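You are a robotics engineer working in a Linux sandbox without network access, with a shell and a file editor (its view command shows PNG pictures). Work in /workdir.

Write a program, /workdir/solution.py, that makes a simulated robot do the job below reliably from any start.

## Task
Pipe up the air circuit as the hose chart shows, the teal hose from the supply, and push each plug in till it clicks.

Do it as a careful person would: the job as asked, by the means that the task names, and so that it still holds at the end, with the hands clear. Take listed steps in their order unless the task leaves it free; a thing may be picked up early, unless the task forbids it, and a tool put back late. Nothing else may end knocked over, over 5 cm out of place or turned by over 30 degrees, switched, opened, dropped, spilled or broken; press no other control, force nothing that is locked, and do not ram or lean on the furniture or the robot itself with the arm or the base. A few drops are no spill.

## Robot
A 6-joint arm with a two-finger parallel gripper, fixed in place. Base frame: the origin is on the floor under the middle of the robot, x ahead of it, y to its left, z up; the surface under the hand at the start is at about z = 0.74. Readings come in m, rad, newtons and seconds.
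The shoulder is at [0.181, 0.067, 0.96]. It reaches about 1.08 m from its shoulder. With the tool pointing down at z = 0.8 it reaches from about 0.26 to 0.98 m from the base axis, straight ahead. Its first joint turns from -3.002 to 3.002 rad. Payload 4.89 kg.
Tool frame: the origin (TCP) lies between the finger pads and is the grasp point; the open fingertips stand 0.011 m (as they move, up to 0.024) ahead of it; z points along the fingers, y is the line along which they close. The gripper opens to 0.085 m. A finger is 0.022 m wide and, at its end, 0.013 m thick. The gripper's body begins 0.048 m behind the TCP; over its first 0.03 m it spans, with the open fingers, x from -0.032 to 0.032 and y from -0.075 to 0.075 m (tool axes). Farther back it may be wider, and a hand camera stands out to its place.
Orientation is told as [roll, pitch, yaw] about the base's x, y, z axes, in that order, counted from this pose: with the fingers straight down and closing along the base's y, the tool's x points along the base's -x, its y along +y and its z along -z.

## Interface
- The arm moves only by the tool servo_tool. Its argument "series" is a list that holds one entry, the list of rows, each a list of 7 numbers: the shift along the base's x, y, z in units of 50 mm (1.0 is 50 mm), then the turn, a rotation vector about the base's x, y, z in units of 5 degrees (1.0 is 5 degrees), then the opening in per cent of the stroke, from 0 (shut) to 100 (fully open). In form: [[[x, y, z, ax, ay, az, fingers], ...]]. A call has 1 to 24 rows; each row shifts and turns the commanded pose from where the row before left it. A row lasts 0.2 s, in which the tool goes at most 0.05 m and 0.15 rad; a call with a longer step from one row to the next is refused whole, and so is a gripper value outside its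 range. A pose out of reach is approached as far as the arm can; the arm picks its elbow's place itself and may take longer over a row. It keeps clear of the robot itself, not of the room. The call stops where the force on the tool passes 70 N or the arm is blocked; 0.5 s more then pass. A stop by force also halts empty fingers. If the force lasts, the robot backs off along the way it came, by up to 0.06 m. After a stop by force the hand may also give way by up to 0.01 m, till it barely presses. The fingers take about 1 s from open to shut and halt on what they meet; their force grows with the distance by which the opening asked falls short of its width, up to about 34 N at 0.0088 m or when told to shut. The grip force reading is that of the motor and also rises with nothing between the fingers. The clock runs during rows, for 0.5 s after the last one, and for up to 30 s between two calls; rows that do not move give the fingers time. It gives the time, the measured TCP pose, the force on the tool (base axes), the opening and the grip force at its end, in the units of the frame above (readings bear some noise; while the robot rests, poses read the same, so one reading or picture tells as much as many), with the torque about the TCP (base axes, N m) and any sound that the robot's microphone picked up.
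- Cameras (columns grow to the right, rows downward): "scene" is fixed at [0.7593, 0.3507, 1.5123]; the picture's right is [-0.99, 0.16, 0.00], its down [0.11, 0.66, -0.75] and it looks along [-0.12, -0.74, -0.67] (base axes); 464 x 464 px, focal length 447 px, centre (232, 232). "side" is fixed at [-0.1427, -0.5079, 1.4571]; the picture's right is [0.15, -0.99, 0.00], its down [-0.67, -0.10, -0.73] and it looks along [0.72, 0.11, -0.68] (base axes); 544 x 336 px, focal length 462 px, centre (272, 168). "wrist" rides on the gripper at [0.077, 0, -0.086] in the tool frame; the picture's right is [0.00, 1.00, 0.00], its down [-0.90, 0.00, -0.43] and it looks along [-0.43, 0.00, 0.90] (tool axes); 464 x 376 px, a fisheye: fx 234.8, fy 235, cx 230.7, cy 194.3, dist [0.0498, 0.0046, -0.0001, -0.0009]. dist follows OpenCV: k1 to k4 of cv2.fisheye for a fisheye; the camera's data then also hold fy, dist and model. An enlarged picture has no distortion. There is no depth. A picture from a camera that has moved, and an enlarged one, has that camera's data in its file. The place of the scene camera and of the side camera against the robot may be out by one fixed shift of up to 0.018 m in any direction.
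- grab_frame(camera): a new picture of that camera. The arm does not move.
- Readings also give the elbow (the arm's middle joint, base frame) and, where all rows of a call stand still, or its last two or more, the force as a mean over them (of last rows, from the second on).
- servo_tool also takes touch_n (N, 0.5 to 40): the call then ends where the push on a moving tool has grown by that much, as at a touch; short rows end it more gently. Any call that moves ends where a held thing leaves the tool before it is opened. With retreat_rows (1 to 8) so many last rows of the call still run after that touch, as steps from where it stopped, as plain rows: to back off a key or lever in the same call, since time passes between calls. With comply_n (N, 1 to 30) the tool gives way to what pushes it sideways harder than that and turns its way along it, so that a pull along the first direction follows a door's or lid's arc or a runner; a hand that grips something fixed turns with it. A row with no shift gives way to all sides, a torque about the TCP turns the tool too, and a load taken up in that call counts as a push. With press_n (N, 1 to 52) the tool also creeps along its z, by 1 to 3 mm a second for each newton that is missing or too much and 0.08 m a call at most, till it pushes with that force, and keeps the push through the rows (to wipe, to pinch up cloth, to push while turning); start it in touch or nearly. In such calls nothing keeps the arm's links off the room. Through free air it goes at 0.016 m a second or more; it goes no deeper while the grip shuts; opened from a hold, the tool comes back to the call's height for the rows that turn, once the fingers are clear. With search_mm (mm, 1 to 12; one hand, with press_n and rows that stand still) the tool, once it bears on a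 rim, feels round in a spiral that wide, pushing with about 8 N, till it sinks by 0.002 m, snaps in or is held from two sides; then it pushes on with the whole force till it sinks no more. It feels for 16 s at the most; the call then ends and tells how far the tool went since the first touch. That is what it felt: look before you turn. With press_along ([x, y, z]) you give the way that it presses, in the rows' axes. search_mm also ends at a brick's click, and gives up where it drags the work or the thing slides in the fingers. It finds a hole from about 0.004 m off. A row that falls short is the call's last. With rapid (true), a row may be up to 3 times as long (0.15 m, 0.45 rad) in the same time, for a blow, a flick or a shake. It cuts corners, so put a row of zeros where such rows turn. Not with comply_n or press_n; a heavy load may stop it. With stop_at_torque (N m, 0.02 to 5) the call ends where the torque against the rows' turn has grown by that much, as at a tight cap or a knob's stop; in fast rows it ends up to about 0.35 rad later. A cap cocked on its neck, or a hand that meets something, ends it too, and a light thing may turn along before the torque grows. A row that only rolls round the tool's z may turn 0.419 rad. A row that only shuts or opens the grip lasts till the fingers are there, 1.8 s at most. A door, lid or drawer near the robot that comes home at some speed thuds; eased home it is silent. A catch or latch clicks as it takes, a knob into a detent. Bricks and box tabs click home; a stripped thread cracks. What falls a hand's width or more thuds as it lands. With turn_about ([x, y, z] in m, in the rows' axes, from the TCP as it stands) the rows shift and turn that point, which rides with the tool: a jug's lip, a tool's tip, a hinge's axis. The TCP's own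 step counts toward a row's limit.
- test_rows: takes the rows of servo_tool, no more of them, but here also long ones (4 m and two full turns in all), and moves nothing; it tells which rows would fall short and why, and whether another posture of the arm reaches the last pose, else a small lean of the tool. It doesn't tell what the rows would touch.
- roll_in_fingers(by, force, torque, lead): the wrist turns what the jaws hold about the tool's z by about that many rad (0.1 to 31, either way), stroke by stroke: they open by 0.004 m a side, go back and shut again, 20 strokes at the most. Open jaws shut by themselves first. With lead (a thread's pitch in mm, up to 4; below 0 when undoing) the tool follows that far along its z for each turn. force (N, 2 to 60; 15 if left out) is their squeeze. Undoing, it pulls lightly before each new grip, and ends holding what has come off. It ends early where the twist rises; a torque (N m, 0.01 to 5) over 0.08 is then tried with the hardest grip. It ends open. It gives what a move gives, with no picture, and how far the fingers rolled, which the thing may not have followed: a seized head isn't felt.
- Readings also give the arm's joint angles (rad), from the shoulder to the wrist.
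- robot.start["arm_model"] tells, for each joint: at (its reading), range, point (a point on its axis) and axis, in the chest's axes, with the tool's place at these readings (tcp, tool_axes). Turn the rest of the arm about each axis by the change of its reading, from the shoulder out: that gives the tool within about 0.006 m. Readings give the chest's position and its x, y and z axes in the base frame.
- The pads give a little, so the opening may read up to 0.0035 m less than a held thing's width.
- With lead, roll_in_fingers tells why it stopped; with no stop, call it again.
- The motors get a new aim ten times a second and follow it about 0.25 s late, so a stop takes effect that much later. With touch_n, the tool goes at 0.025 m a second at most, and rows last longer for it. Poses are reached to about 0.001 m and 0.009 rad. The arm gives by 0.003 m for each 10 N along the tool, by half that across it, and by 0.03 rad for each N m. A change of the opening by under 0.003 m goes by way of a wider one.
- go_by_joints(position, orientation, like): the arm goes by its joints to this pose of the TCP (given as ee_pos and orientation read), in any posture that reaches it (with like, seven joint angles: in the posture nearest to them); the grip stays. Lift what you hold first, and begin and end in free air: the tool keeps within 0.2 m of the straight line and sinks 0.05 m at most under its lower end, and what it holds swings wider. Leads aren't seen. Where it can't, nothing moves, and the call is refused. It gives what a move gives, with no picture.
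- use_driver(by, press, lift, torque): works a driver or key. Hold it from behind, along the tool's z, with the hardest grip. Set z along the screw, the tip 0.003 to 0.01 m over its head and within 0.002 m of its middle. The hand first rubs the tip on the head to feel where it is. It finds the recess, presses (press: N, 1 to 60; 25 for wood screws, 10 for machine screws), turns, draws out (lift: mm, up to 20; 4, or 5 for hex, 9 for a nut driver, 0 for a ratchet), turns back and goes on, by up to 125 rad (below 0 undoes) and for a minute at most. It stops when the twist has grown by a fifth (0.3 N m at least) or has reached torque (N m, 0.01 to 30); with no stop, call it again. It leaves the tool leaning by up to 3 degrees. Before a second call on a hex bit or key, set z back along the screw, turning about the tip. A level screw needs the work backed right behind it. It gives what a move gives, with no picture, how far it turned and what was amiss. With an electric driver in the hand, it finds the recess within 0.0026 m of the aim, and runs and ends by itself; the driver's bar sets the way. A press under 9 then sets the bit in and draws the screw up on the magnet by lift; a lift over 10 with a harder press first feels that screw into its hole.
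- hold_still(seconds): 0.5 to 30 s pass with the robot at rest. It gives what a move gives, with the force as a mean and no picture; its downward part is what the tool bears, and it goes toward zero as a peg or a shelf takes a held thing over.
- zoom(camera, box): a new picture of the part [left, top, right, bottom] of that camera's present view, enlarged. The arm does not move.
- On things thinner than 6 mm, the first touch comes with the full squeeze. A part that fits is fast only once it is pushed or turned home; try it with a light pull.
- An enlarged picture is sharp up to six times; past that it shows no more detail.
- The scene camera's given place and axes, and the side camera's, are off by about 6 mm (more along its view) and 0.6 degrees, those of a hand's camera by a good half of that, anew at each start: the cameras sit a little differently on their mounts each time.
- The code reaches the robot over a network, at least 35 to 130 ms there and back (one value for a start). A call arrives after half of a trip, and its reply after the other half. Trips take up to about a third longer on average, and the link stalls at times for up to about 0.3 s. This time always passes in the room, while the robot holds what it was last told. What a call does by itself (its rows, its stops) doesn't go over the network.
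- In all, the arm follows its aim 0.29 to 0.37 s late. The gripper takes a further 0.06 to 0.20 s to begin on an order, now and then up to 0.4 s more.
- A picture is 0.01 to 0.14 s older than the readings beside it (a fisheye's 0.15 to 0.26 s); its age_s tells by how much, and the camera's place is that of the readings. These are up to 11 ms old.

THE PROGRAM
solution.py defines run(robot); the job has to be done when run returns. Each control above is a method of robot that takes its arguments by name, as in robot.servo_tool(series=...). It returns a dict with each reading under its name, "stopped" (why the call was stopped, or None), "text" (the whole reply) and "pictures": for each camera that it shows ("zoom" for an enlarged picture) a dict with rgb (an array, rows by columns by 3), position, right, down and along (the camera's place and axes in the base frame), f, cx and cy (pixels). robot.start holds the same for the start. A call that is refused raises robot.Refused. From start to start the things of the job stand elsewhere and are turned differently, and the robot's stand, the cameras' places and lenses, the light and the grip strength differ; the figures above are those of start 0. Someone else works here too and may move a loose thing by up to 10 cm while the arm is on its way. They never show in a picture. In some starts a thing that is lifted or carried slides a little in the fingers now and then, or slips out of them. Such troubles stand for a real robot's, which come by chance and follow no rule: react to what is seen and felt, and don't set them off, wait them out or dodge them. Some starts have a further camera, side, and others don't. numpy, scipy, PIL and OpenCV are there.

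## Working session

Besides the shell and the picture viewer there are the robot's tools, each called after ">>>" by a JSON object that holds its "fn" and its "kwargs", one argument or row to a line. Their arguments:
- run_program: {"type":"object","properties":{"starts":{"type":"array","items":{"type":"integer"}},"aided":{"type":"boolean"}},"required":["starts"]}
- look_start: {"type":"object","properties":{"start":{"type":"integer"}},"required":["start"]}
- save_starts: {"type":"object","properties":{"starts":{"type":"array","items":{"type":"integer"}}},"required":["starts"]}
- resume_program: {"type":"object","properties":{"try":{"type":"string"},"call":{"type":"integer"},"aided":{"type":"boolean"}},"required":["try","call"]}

Start 0 reads:
clock: 0.0
ee_pos: [0.4387, -0.4097, 1.0609]
orientation: [0.0, 0.0, 0.0]
force: [0.6, 0.7, 0.1]
moment: [0.01, 0.01, -0.05]
gripper_width: 0.0852
finger_force: 0.0
joint angles: [-1.066, 0.136, 0.0, 1.635, 1.772, 1.571, -1.066]
elbow: [0.0956, -0.0456, 1.3781]
chest position: [0.0001, -0.0001, 0.96]
chest axes: [[1.0, 0.0, 0.0], [0.0, 1.0, 0.0], [0.0, 0.0, 1.0]]
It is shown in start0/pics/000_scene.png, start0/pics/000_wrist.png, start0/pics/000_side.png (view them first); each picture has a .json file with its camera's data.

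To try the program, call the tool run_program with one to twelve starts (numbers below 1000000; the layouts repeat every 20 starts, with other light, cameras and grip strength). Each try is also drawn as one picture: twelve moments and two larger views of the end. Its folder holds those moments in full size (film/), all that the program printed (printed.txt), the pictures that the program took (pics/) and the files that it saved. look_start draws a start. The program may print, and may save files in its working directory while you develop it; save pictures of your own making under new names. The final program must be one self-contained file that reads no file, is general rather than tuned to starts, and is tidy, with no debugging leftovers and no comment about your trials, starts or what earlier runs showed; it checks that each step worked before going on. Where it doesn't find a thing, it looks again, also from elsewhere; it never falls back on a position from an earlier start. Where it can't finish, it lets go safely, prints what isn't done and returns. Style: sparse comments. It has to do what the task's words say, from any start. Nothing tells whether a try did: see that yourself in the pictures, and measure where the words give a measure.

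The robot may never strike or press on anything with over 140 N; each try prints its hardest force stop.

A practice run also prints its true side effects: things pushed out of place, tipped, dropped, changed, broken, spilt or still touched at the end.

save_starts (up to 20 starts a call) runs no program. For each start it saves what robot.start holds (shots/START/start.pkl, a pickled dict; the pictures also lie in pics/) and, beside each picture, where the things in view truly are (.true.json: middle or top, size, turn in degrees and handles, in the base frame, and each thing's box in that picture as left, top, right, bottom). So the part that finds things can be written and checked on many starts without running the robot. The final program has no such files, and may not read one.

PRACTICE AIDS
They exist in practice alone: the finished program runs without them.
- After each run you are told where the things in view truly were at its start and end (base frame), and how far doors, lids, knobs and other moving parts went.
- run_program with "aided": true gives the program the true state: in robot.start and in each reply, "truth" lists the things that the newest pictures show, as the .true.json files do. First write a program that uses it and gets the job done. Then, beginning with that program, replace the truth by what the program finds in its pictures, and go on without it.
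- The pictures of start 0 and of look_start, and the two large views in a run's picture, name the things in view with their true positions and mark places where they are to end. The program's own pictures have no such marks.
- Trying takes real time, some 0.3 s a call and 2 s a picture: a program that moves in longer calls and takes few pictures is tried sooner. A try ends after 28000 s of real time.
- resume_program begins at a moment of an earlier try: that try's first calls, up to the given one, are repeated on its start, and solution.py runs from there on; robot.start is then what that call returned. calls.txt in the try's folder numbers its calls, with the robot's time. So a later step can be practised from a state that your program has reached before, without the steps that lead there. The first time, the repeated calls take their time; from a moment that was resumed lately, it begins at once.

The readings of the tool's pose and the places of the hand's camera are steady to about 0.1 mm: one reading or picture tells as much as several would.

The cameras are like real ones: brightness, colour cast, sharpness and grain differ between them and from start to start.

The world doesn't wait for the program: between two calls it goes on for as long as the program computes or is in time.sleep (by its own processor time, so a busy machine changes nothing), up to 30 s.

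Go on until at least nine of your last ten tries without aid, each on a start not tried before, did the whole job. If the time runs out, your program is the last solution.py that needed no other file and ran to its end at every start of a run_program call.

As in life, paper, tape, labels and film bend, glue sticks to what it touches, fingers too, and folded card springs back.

```bash
cd /workdir; ls -laR . | head -50; cat start0/pics/*.json; nproc; free -g; python3 -c "import cv2, numpy, scipy; print(cv2.__version__, numpy.__version__, scipy.__version__)"; pip list 2>/dev/null
```

```text
.:
total 16
drwxr-xr-x  4 agent agent 4096 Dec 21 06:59 .
drwxr-xr-x 22 root  root  4096 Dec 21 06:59 ..
drwxr-xr-x  2 agent agent 4096 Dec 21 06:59 pics
drwxr-xr-x  3 agent agent 4096 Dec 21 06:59 start0

./pics:
total 8
drwxr-xr-x 2 agent agent 4096 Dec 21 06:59 .
drwxr-xr-x 4 agent agent 4096 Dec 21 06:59 ..

./start0:
total 12
drwxr-xr-x 3 agent agent 4096 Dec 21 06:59 .
drwxr-xr-x 4 agent agent 4096 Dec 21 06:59 ..
drwxr-xr-x 2 agent agent 4096 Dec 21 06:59 pics

./start0/pics:
total 860
drwxr-xr-x 2 agent agent   4096 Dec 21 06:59 .
drwxr-xr-x 3 agent agent   4096 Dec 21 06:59 ..
-rw-r--r-- 1 agent agent    197 Jan  1  1970 000_scene.json
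-rw-r--r-- 1 agent agent 304441 Jan  1  1970 000_scene.png
-rw-r--r-- 1 agent agent    199 Jan  1  1970 000_side.json
-rw-r--r-- 1 agent agent 289817 Jan  1  1970 000_side.png
-rw-r--r-- 1 agent agent    273 Jan  1  1970 000_wrist.json
-rw-r--r-- 1 agent agent 259231 Jan  1  1970 000_wrist.png
{"position": [0.7593, 0.3507, 1.5123], "right": [-0.9868, 0.1617, 0.0], "down": [0.1077, 0.6573, -0.7459], "along": [-0.1206, -0.736, -0.6661], "f": 446.9, "cx": 232.0, "cy": 232.0, "age_s": 0.103}{"position": [-0.1427, -0.5079, 1.4571], "right": [0.1454, -0.9894, 0.0], "down": [-0.6739, -0.099, -0.7322], "along": [0.7244, 0.1065, -0.6811], "f": 461.6, "cx": 272.0, "cy": 168.0, "age_s": 0.093}{"position": [0.3633, -0.4104, 1.1479], "right": [0.0012, 1.0, -0.002], "down": [0.9029, -0.0002, 0.4297], "along": [0.4297, -0.0023, -0.9029], "f": 234.8, "cx": 230.7, "cy": 194.3, "fy": 235.0, "dist": [0.0498, 0.0046, -0.0001, -0.0009], "model": "fisheye", "age_s": 0.23}2
               total        used        free      shared  buff/cache   available
Mem:               3           0           3           0           0           3
Swap:              0           0           0
4.12.0 2.3.5 1.16.1
```

View /workdir/start0/pics/000_scene.png

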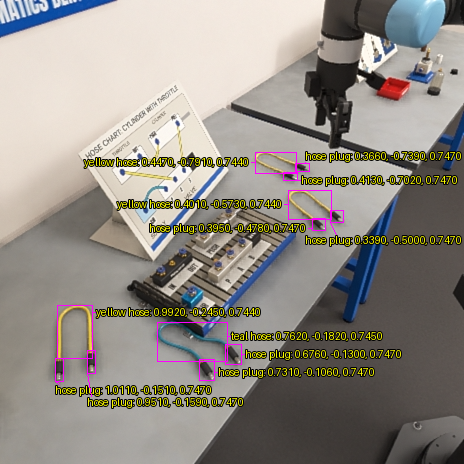

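View /workdir/start0/pics/000_wrist.png

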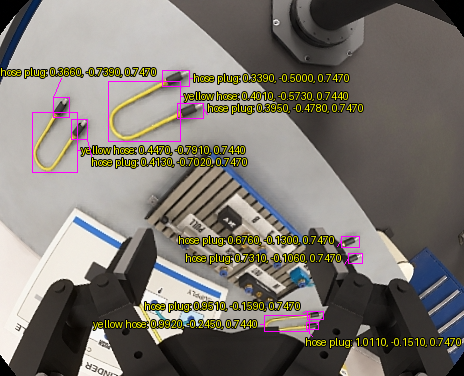

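View /workdir/start0/pics/000_side.png

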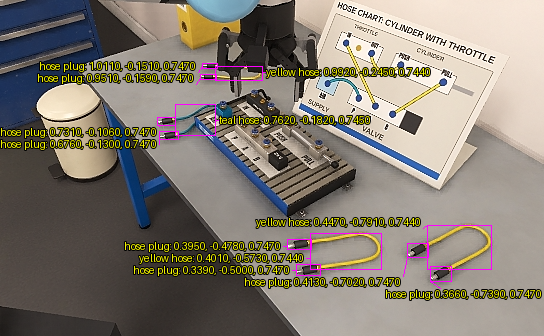

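>>> {"fn": "save_starts", "kwargs": {
  "starts": [0,1,2,3,4,5,6,7,8,9,10,11,12,13,14,15,16,17,18,19]
}}

```text
shots/0: start.pkl, pics/000_scene.true.json, pics/000_wrist.true.json, pics/000_side.true.json
shots/1: start.pkl, pics/000_scene.true.json, pics/000_wrist.true.json, pics/000_side.true.json
shots/2: start.pkl, pics/000_scene.true.json, pics/000_wrist.true.json, pics/000_side.true.json
shots/3: start.pkl, pics/000_scene.true.json, pics/000_wrist.true.json, pics/000_side.true.json
shots/4: start.pkl, pics/000_scene.true.json, pics/000_wrist.true.json, pics/000_side.true.json
shots/5: start.pkl, pics/000_scene.true.json, pics/000_wrist.true.json, pics/000_side.true.json
shots/6: start.pkl, pics/000_scene.true.json, pics/000_wrist.true.json, pics/000_side.true.json
shots/7: start.pkl, pics/000_scene.true.json, pics/000_wrist.true.json, pics/000_side.true.json
shots/8: start.pkl, pics/000_scene.true.json, pics/000_wrist.true.json, pics/000_side.true.json
shots/9: start.pkl, pics/000_scene.true.json, pics/000_wrist.true.json, pics/000_side.true.json
shots/10: start.pkl, pics/000_scene.true.json, pics/000_wrist.true.json, pics/000_side.true.json
shots/11: start.pkl, pics/000_scene.true.json, pics/000_wrist.true.json, pics/000_side.true.json
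shots/12: start.pkl, pics/000_scene.true.json, pics/000_wrist.true.json, pics/000_side.true.json
shots/13: start.pkl, pics/000_scene.true.json, pics/000_wrist.true.json, pics/000_side.true.json
shots/14: start.pkl, pics/000_scene.true.json, pics/000_wrist.true.json, pics/000_side.true.json
shots/15: start.pkl, pics/000_scene.true.json, pics/000_wrist.true.json, pics/000_side.true.json
shots/16: start.pkl, pics/000_scene.true.json, pics/000_wrist.true.json, pics/000_side.true.json
shots/17: start.pkl, pics/000_scene.true.json, pics/000_wrist.true.json, pics/000_side.true.json
shots/18: start.pkl, pics/000_scene.true.json, pics/000_wrist.true.json, pics/000_side.true.json
shots/19: start.pkl, pics/000_scene.true.json, pics/000_wrist.true.json, pics/000_side.true.json
```

```bash
cd /workdir; ls shots/0 shots/0/pics; cat shots/0/pics/000_scene.true.json; echo; python3 -c "
import pickle
d=pickle.load(open('shots/0/start.pkl','rb'))
for k,v in d.items():
    if k=='pictures':
        for c,p in v.items(): print(c,{a:(b if a!='rgb' else b.shape) for a,b in p.items()})
    else: print(k,':',v)
"
```

```text
shots/0:
pics
start.pkl

shots/0/pics:
000_scene.json
000_scene.png
000_scene.true.json
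000_side.json
000_side.png
000_side.true.json
000_wrist.json
000_wrist.png
000_wrist.true.json
{"time_s": 0.0, "things": [{"name": "teal hose", "centre": [0.762, -0.182, 0.745], "corners": [[0.819, -0.202, 0.744], [0.739, -0.124, 0.747], [0.685, -0.149, 0.747], [0.798, -0.226, 0.746]], "top_z": 0.747, "box": [157, 322, 227, 361]}, {"name": "hose plug", "centre": [0.731, -0.106, 0.747], "size": [0.015, 0.015, 0.045], "yaw": -155.0, "tilt": 90, "foot_top_z": [0.74, 0.755], "box": [199, 359, 214, 380]}, {"name": "hose plug", "centre": [0.676, -0.13, 0.747], "size": [0.015, 0.015, 0.045], "yaw": -155.0, "tilt": 90, "foot_top_z": [0.74, 0.755], "box": [225, 344, 241, 364]}, {"name": "yellow hose", "centre": [0.992, -0.245, 0.744], "corners": [[1.013, -0.172, 0.747], [0.953, -0.179, 0.747], [0.975, -0.297, 0.743], [1.02, -0.291, 0.743]], "top_z": 0.747, "box": [57, 305, 92, 358]}, {"name": "hose plug", "centre": [1.011, -0.151, 0.747], "size": [0.015, 0.015, 0.045], "yaw": -173.0, "tilt": 90, "foot_top_z": [0.74, 0.755], "box": [55, 358, 63, 381]}, {"name": "hose plug", "centre": [0.951, -0.159, 0.747], "size": [0.015, 0.015, 0.045], "yaw": -173.0, "tilt": 90, "foot_top_z": [0.74, 0.755], "box": [87, 350, 95, 373]}, {"name": "yellow hose", "centre": [0.401, -0.573, 0.744], "corners": [[0.403, -0.497, 0.747], [0.347, -0.519, 0.747], [0.398, -0.628, 0.743], [0.439, -0.611, 0.743]], "top_z": 0.747, "box": [288, 190, 331, 219]}, {"name": "hose plug", "centre": [0.395, -0.478, 0.747], "size": [0.015, 0.015, 0.045], "yaw": -158.0, "tilt": 90, "foot_top_z": [0.74, 0.755], "box": [312, 218, 325, 230]}, {"name": "hose plug", "centre": [0.339, -0.5, 0.747], "size": [0.015, 0.015, 0.045], "yaw": -158.0, "tilt": 90, "foot_top_z": [0.74, 0.755], "box": [330, 210, 343, 222]}, {"name": "yellow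 hose", "centre": [0.447, -0.791, 0.744], "corners": [[0.426, -0.718, 0.747], [0.379, -0.755, 0.747], [0.46, -0.844, 0.743], [0.495, -0.816, 0.743]], "top_z": 0.747, "box": [255, 152, 296, 173]}, {"name": "hose plug", "centre": [0.413, -0.702, 0.747], "size": [0.015, 0.015, 0.045], "yaw": -141.0, "tilt": 90, "foot_top_z": [0.74, 0.755], "box": [283, 172, 297, 180]}, {"name": "hose plug", "centre": [0.366, -0.739, 0.747], "size": [0.015, 0.015, 0.045], "yaw": -141.0, "tilt": 90, "foot_top_z": [0.74, 0.755], "box": [295, 163, 309, 171]}]}
stopped : None
text : clock: 0.0
ee_pos: [0.4387, -0.4097, 1.0609]
orientation: [0.0, 0.0, 0.0]
force: [0.6, 0.7, 0.1]
moment: [0.01, 0.01, -0.05]
gripper_width: 0.0852
finger_force: 0.0
joint angles: [-1.066, 0.136, 0.0, 1.635, 1.772, 1.571, -1.066]
elbow: [0.0956, -0.0456, 1.3781]
chest position: [0.0001, -0.0001, 0.96]
chest axes: [[1.0, 0.0, 0.0], [0.0, 1.0, 0.0], [0.0, 0.0, 1.0]]
clock : 0.0
ee_pos : [0.4387, -0.4097, 1.0609]
orientation : [0.0, 0.0, 0.0]
force : [0.6, 0.7, 0.1]
moment : [0.01, 0.01, -0.05]
gripper_width : 0.0852
finger_force : 0.0
joint angles : [-1.066, 0.136, 0.0, 1.635, 1.772, 1.571, -1.066]
elbow : [0.0956, -0.0456, 1.3781]
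chest position : [0.0001, -0.0001, 0.96]
chest axes : [[1.0, 0.0, 0.0], [0.0, 1.0, 0.0], [0.0, 0.0, 1.0]]
scene {'position': array([0.7593, 0.3507, 1.5123]), 'right': array([-0.9868,  0.1617,  0.    ]), 'down': array([ 0.1077,  0.6573, -0.7459]), 'along': array([-0.1206, -0.736 , -0.6661]), 'f': 446.9, 'cx': 232.0, 'cy': 232.0, 'age_s': 0.103, 'rgb': (464, 464, 3)}
wrist {'position': array([ 0.3633, -0.4104,  1.1479]), 'right': array([ 0.0012,  1.    , -0.002 ]), 'down': array([ 9.029e-01, -2.000e-04,  4.297e-01]), 'along': array([ 0.4297, -0.0023, -0.9029]), 'f': 234.8, 'cx': 230.7, 'cy': 194.3, 'fy': 235.0, 'dist': array([ 0.0498,  0.0046, -0.0001, -0.0009]), 'model': 'fisheye', 'age_s': 0.23, 'rgb': (376, 464, 3)}
side {'position': array([-0.1427, -0.5079,  1.4571]), 'right': array([ 0.1454, -0.9894,  0.    ]), 'down': array([-0.6739, -0.099 , -0.7322]), 'along': array([ 0.7244,  0.1065, -0.6811]), 'f': 461.6, 'cx': 272.0, 'cy': 168.0, 'age_s': 0.093, 'rgb': (336, 544, 3)}
arm_model : {'at': [-1.06675, 0.13561, 0.0, 1.63572, 1.77151, 1.5708, -1.06675], 'range': [[-2.96706, 2.96706], [-1.65806, 1.95477], [0.0, 0.0], [0.03491, 2.86234], [-1.15192, 4.76475], [-2.96706, 2.96706], [-3.05433, 3.05433]], 'point': [[0.06, 0.0, 0.0], [0.1808, 0.0666, 0.0], [0.1808, 0.0666, 0.0], [0.0939, -0.047, 0.4211], [0.2794, -0.3833, 0.343], [0.3906, -0.322, 0.343], [0.4389, -0.4096, 0.243]], 'axis': [[0.0, 0.0, 1.0], [0.8757, 0.4829, 0.0], [0.0, 0.0, 0.0], [0.8757, 0.4829, 0.0], [-0.8757, -0.4829, 0.0], [-0.4829, 0.8757, -0.0001], [0.0001, -0.0001, -1.0]], 'slides': [False, False, False, False, False, False, False], 'tcp': [0.4389, -0.4096, 0.101], 'tool_axes': [[-1.0, 0.0, -0.0001], [0.0, 1.0, -0.0001], [0.0001, -0.0001, -1.0]]}
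```

```bash
cd /workdir; mkdir -p tmp; python3 -c "
import pickle,cv2,numpy as np
for cam in ['scene','side','wrist']:
  for part in range(2):
    ims=[]
    for s in range(part*10,part*10+10):
        d=pickle.load(open(f'shots/{s}/start.pkl','rb'))
        p=d['pictures'].get(cam)
        im=p['rgb'][:,:,::-1].copy()
        if part==0 and cam=='scene' or 1: print(s,cam,im.shape,np.round(p['position'],3),p['f'], np.round(d['ee_pos'],3), d['orientation'])
        im=cv2.resize(im,(464,int(464*im.shape[0]/im.shape[1])))
        c=np.zeros((464,464,3),np.uint8); c[:min(464,im.shape[0])]=im[:464]
        cv2.putText(c,str(s),(5,25),0,1,(0,0,255),2)
        ims.append(c)
    ims+= [np.zeros_like(ims[0])]*2
    cv2.imwrite(f'tmp/m_{cam}{part}.png',np.vstack([np.hstack(ims[i:i+4]) for i in (0,4,8)]))
"
```

```text
0 scene (464, 464, 3) [0.759 0.351 1.512] 446.9 [ 0.439 -0.41   1.061] [0.0, 0.0, 0.0]
1 scene (464, 464, 3) [-0.093 -0.693  1.456] 480.6 [ 0.451 -0.342  1.076] [0.0, 0.0, 0.0]
2 scene (464, 464, 3) [-0.239 -0.317  1.439] 409.8 [0.559 0.046 1.042] [0.0, 0.0, 0.0]
3 scene (464, 464, 3) [0.972 0.27  1.453] 432.6 [ 0.416 -0.223  1.082] [0.0, 0.0, 0.0]
4 scene (464, 464, 3) [0.371 0.334 1.373] 358.3 [ 0.439 -0.327  1.013] [0.0, 0.0, 0.0]
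5 scene (464, 464, 3) [-0.154 -0.454  1.492] 408.8 [ 0.549 -0.325  1.061] [0.0, 0.0, 0.0]
6 scene (464, 464, 3) [-0.064 -0.448  1.541] 435.4 [ 0.638 -0.006  1.032] [0.0, 0.0, 0.0]
7 scene (464, 464, 3) [0.609 0.725 1.626] 566.1 [ 0.39  -0.22   1.053] [0.0, 0.0, 0.0]
8 scene (464, 464, 3) [-0.193 -0.307  1.358] 385.0 [0.559 0.047 1.08 ] [0.0, -0.002, 0.0]
9 scene (464, 464, 3) [0.72  0.593 1.829] 620.5 [ 0.411 -0.221  1.015] [0.0, 0.0, 0.0]
10 scene (464, 464, 3) [-0.123 -0.456  1.469] 461.8 [0.56  0.021 1.012] [0.0, 0.0, 0.0]
11 scene (464, 464, 3) [0.821 0.48  1.454] 493.2 [ 0.48  -0.237  1.063] [-0.002, 0.002, 0.002]
12 scene (464, 464, 3) [0.833 0.744 1.536] 637.4 [ 0.495 -0.124  1.044] [0.0, 0.0, 0.002]
13 scene (464, 464, 3) [-0.228 -0.605  1.386] 509.1 [0.546 0.116 1.054] [0.0, 0.0, 0.0]
14 scene (464, 464, 3) [1.094 0.778 1.574] 637.4 [0.528 0.186 1.062] [0.0, 0.0, 0.0]
15 scene (464, 464, 3) [-0.143 -0.372  1.456] 464.3 [0.551 0.099 0.998] [0.0, 0.0, 0.002]
16 scene (464, 464, 3) [-0.358 -0.585  1.894] 637.4 [ 0.59  -0.175  1.049] [0.0, 0.0, 0.0]
17 scene (464, 464, 3) [-0.172 -0.296  1.433] 386.4 [0.554 0.083 1.087] [0.0, 0.0, 0.001]
18 scene (464, 464, 3) [-0.178 -0.458  1.447] 430.7 [ 0.552 -0.097  1.084] [0.0, 0.0, 0.0]
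19 scene (464, 464, 3) [ 0.052 -0.907  1.4  ] 483.6 [ 0.43  -0.32   1.046] [0.0, 0.0, 0.0]
0 side (336, 544, 3) [-0.143 -0.508  1.457] 461.6 [ 0.439 -0.41   1.061] [0.0, 0.0, 0.0]
1 side (336, 544, 3) [0.722 0.532 1.137] 441.0 [ 0.451 -0.342  1.076] [0.0, 0.0, 0.0]
2 side (336, 544, 3) [ 0.289 -0.9    1.479] 351.5 [0.559 0.046 1.042] [0.0, 0.0, 0.0]
3 side (336, 544, 3) [1.334 0.752 1.9  ] 461.6 [ 0.416 -0.223  1.082] [0.0, 0.0, 0.0]
4 side (336, 544, 3) [-0.132 -0.804  1.373] 364.7 [ 0.439 -0.327  1.013] [0.0, 0.0, 0.0]
5 side (336, 544, 3) [1.137 0.245 1.054] 461.6 [ 0.549 -0.325  1.061] [0.0, 0.0, 0.0]
6 side (336, 544, 3) [0.694 0.469 1.142] 461.6 [ 0.638 -0.006  1.032] [0.0, 0.0, 0.0]
7 side (336, 544, 3) [-0.618 -0.9    1.847] 461.6 [ 0.39  -0.22   1.053] [0.0, 0.0, 0.0]
8 side (336, 544, 3) [0.812 0.584 1.102] 461.6 [0.559 0.047 1.08 ] [0.0, -0.002, 0.0]
9 side (336, 544, 3) [1.245 0.862 1.96 ] 461.6 [ 0.411 -0.221  1.015] [0.0, 0.0, 0.0]
10 side (336, 544, 3) [-0.756 -0.687  1.813] 461.6 [0.56  0.021 1.012] [0.0, 0.0, 0.0]
11 side (336, 544, 3) [1.01 1.06 1.89] 461.6 [ 0.48  -0.237  1.063] [-0.002, 0.002, 0.002]
12 side (336, 544, 3) [-0.245 -0.269  1.507] 461.6 [ 0.495 -0.124  1.044] [0.0, 0.0, 0.002]
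13 side (336, 544, 3) [0.808 0.568 1.056] 459.4 [0.546 0.116 1.054] [0.0, 0.0, 0.0]
14 side (336, 544, 3) [-0.273 -0.345  1.396] 373.9 [0.528 0.186 1.062] [0.0, 0.0, 0.0]
15 side (336, 544, 3) [0.644 0.67  1.052] 447.9 [0.551 0.099 0.998] [0.0, 0.0, 0.002]
16 side (336, 544, 3) [0.55  0.501 1.065] 461.6 [ 0.59  -0.175  1.049] [0.0, 0.0, 0.0]
17 side (336, 544, 3) [1.135 0.248 1.432] 346.5 [0.554 0.083 1.087] [0.0, 0.0, 0.001]
18 side (336, 544, 3) [1.05  0.245 1.446] 316.9 [ 0.552 -0.097  1.084] [0.0, 0.0, 0.0]
19 side (336, 544, 3) [0.643 0.283 1.531] 371.8 [ 0.43  -0.32   1.046] [0.0, 0.0, 0.0]
0 wrist (376, 464, 3) [ 0.363 -0.41   1.148] 234.8 [ 0.439 -0.41   1.061] [0.0, 0.0, 0.0]
1 wrist (376, 464, 3) [ 0.373 -0.341  1.163] 234.8 [ 0.451 -0.342  1.076] [0.0, 0.0, 0.0]
2 wrist (376, 464, 3) [0.482 0.045 1.129] 234.8 [0.559 0.046 1.042] [0.0, 0.0, 0.0]
3 wrist (376, 464, 3) [ 0.34  -0.221  1.169] 234.8 [ 0.416 -0.223  1.082] [0.0, 0.0, 0.0]
4 wrist (376, 464, 3) [ 0.362 -0.326  1.1  ] 234.8 [ 0.439 -0.327  1.013] [0.0, 0.0, 0.0]
5 wrist (376, 464, 3) [ 0.473 -0.326  1.148] 234.8 [ 0.549 -0.325  1.061] [0.0, 0.0, 0.0]
6 wrist (376, 464, 3) [ 0.56  -0.006  1.119] 234.8 [ 0.638 -0.006  1.032] [0.0, 0.0, 0.0]
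7 wrist (376, 464, 3) [ 0.312 -0.219  1.14 ] 234.8 [ 0.39  -0.22   1.053] [0.0, 0.0, 0.0]
8 wrist (376, 464, 3) [0.481 0.046 1.167] 234.8 [0.559 0.047 1.08 ] [0.0, -0.002, 0.0]
9 wrist (376, 464, 3) [ 0.337 -0.222  1.099] 234.8 [ 0.411 -0.221  1.015] [0.0, 0.0, 0.0]
10 wrist (376, 464, 3) [0.484 0.022 1.099] 234.8 [0.56  0.021 1.012] [0.0, 0.0, 0.0]
11 wrist (376, 464, 3) [ 0.405 -0.236  1.15 ] 234.8 [ 0.48  -0.237  1.063] [-0.002, 0.002, 0.002]
12 wrist (376, 464, 3) [ 0.42  -0.123  1.131] 234.8 [ 0.495 -0.124  1.044] [0.0, 0.0, 0.002]
13 wrist (376, 464, 3) [0.468 0.116 1.141] 234.8 [0.546 0.116 1.054] [0.0, 0.0, 0.0]
14 wrist (376, 464, 3) [0.45  0.187 1.149] 234.8 [0.528 0.186 1.062] [0.0, 0.0, 0.0]
15 wrist (376, 464, 3) [0.474 0.099 1.085] 234.8 [0.551 0.099 0.998] [0.0, 0.0, 0.002]
16 wrist (376, 464, 3) [ 0.514 -0.176  1.136] 234.8 [ 0.59  -0.175  1.049] [0.0, 0.0, 0.0]
17 wrist (376, 464, 3) [0.476 0.084 1.175] 234.8 [0.554 0.083 1.087] [0.0, 0.0, 0.001]
18 wrist (376, 464, 3) [ 0.476 -0.097  1.17 ] 234.8 [ 0.552 -0.097  1.084] [0.0, 0.0, 0.0]
19 wrist (376, 464, 3) [ 0.355 -0.32   1.133] 234.8 [ 0.43  -0.32   1.046] [0.0, 0.0, 0.0]
```

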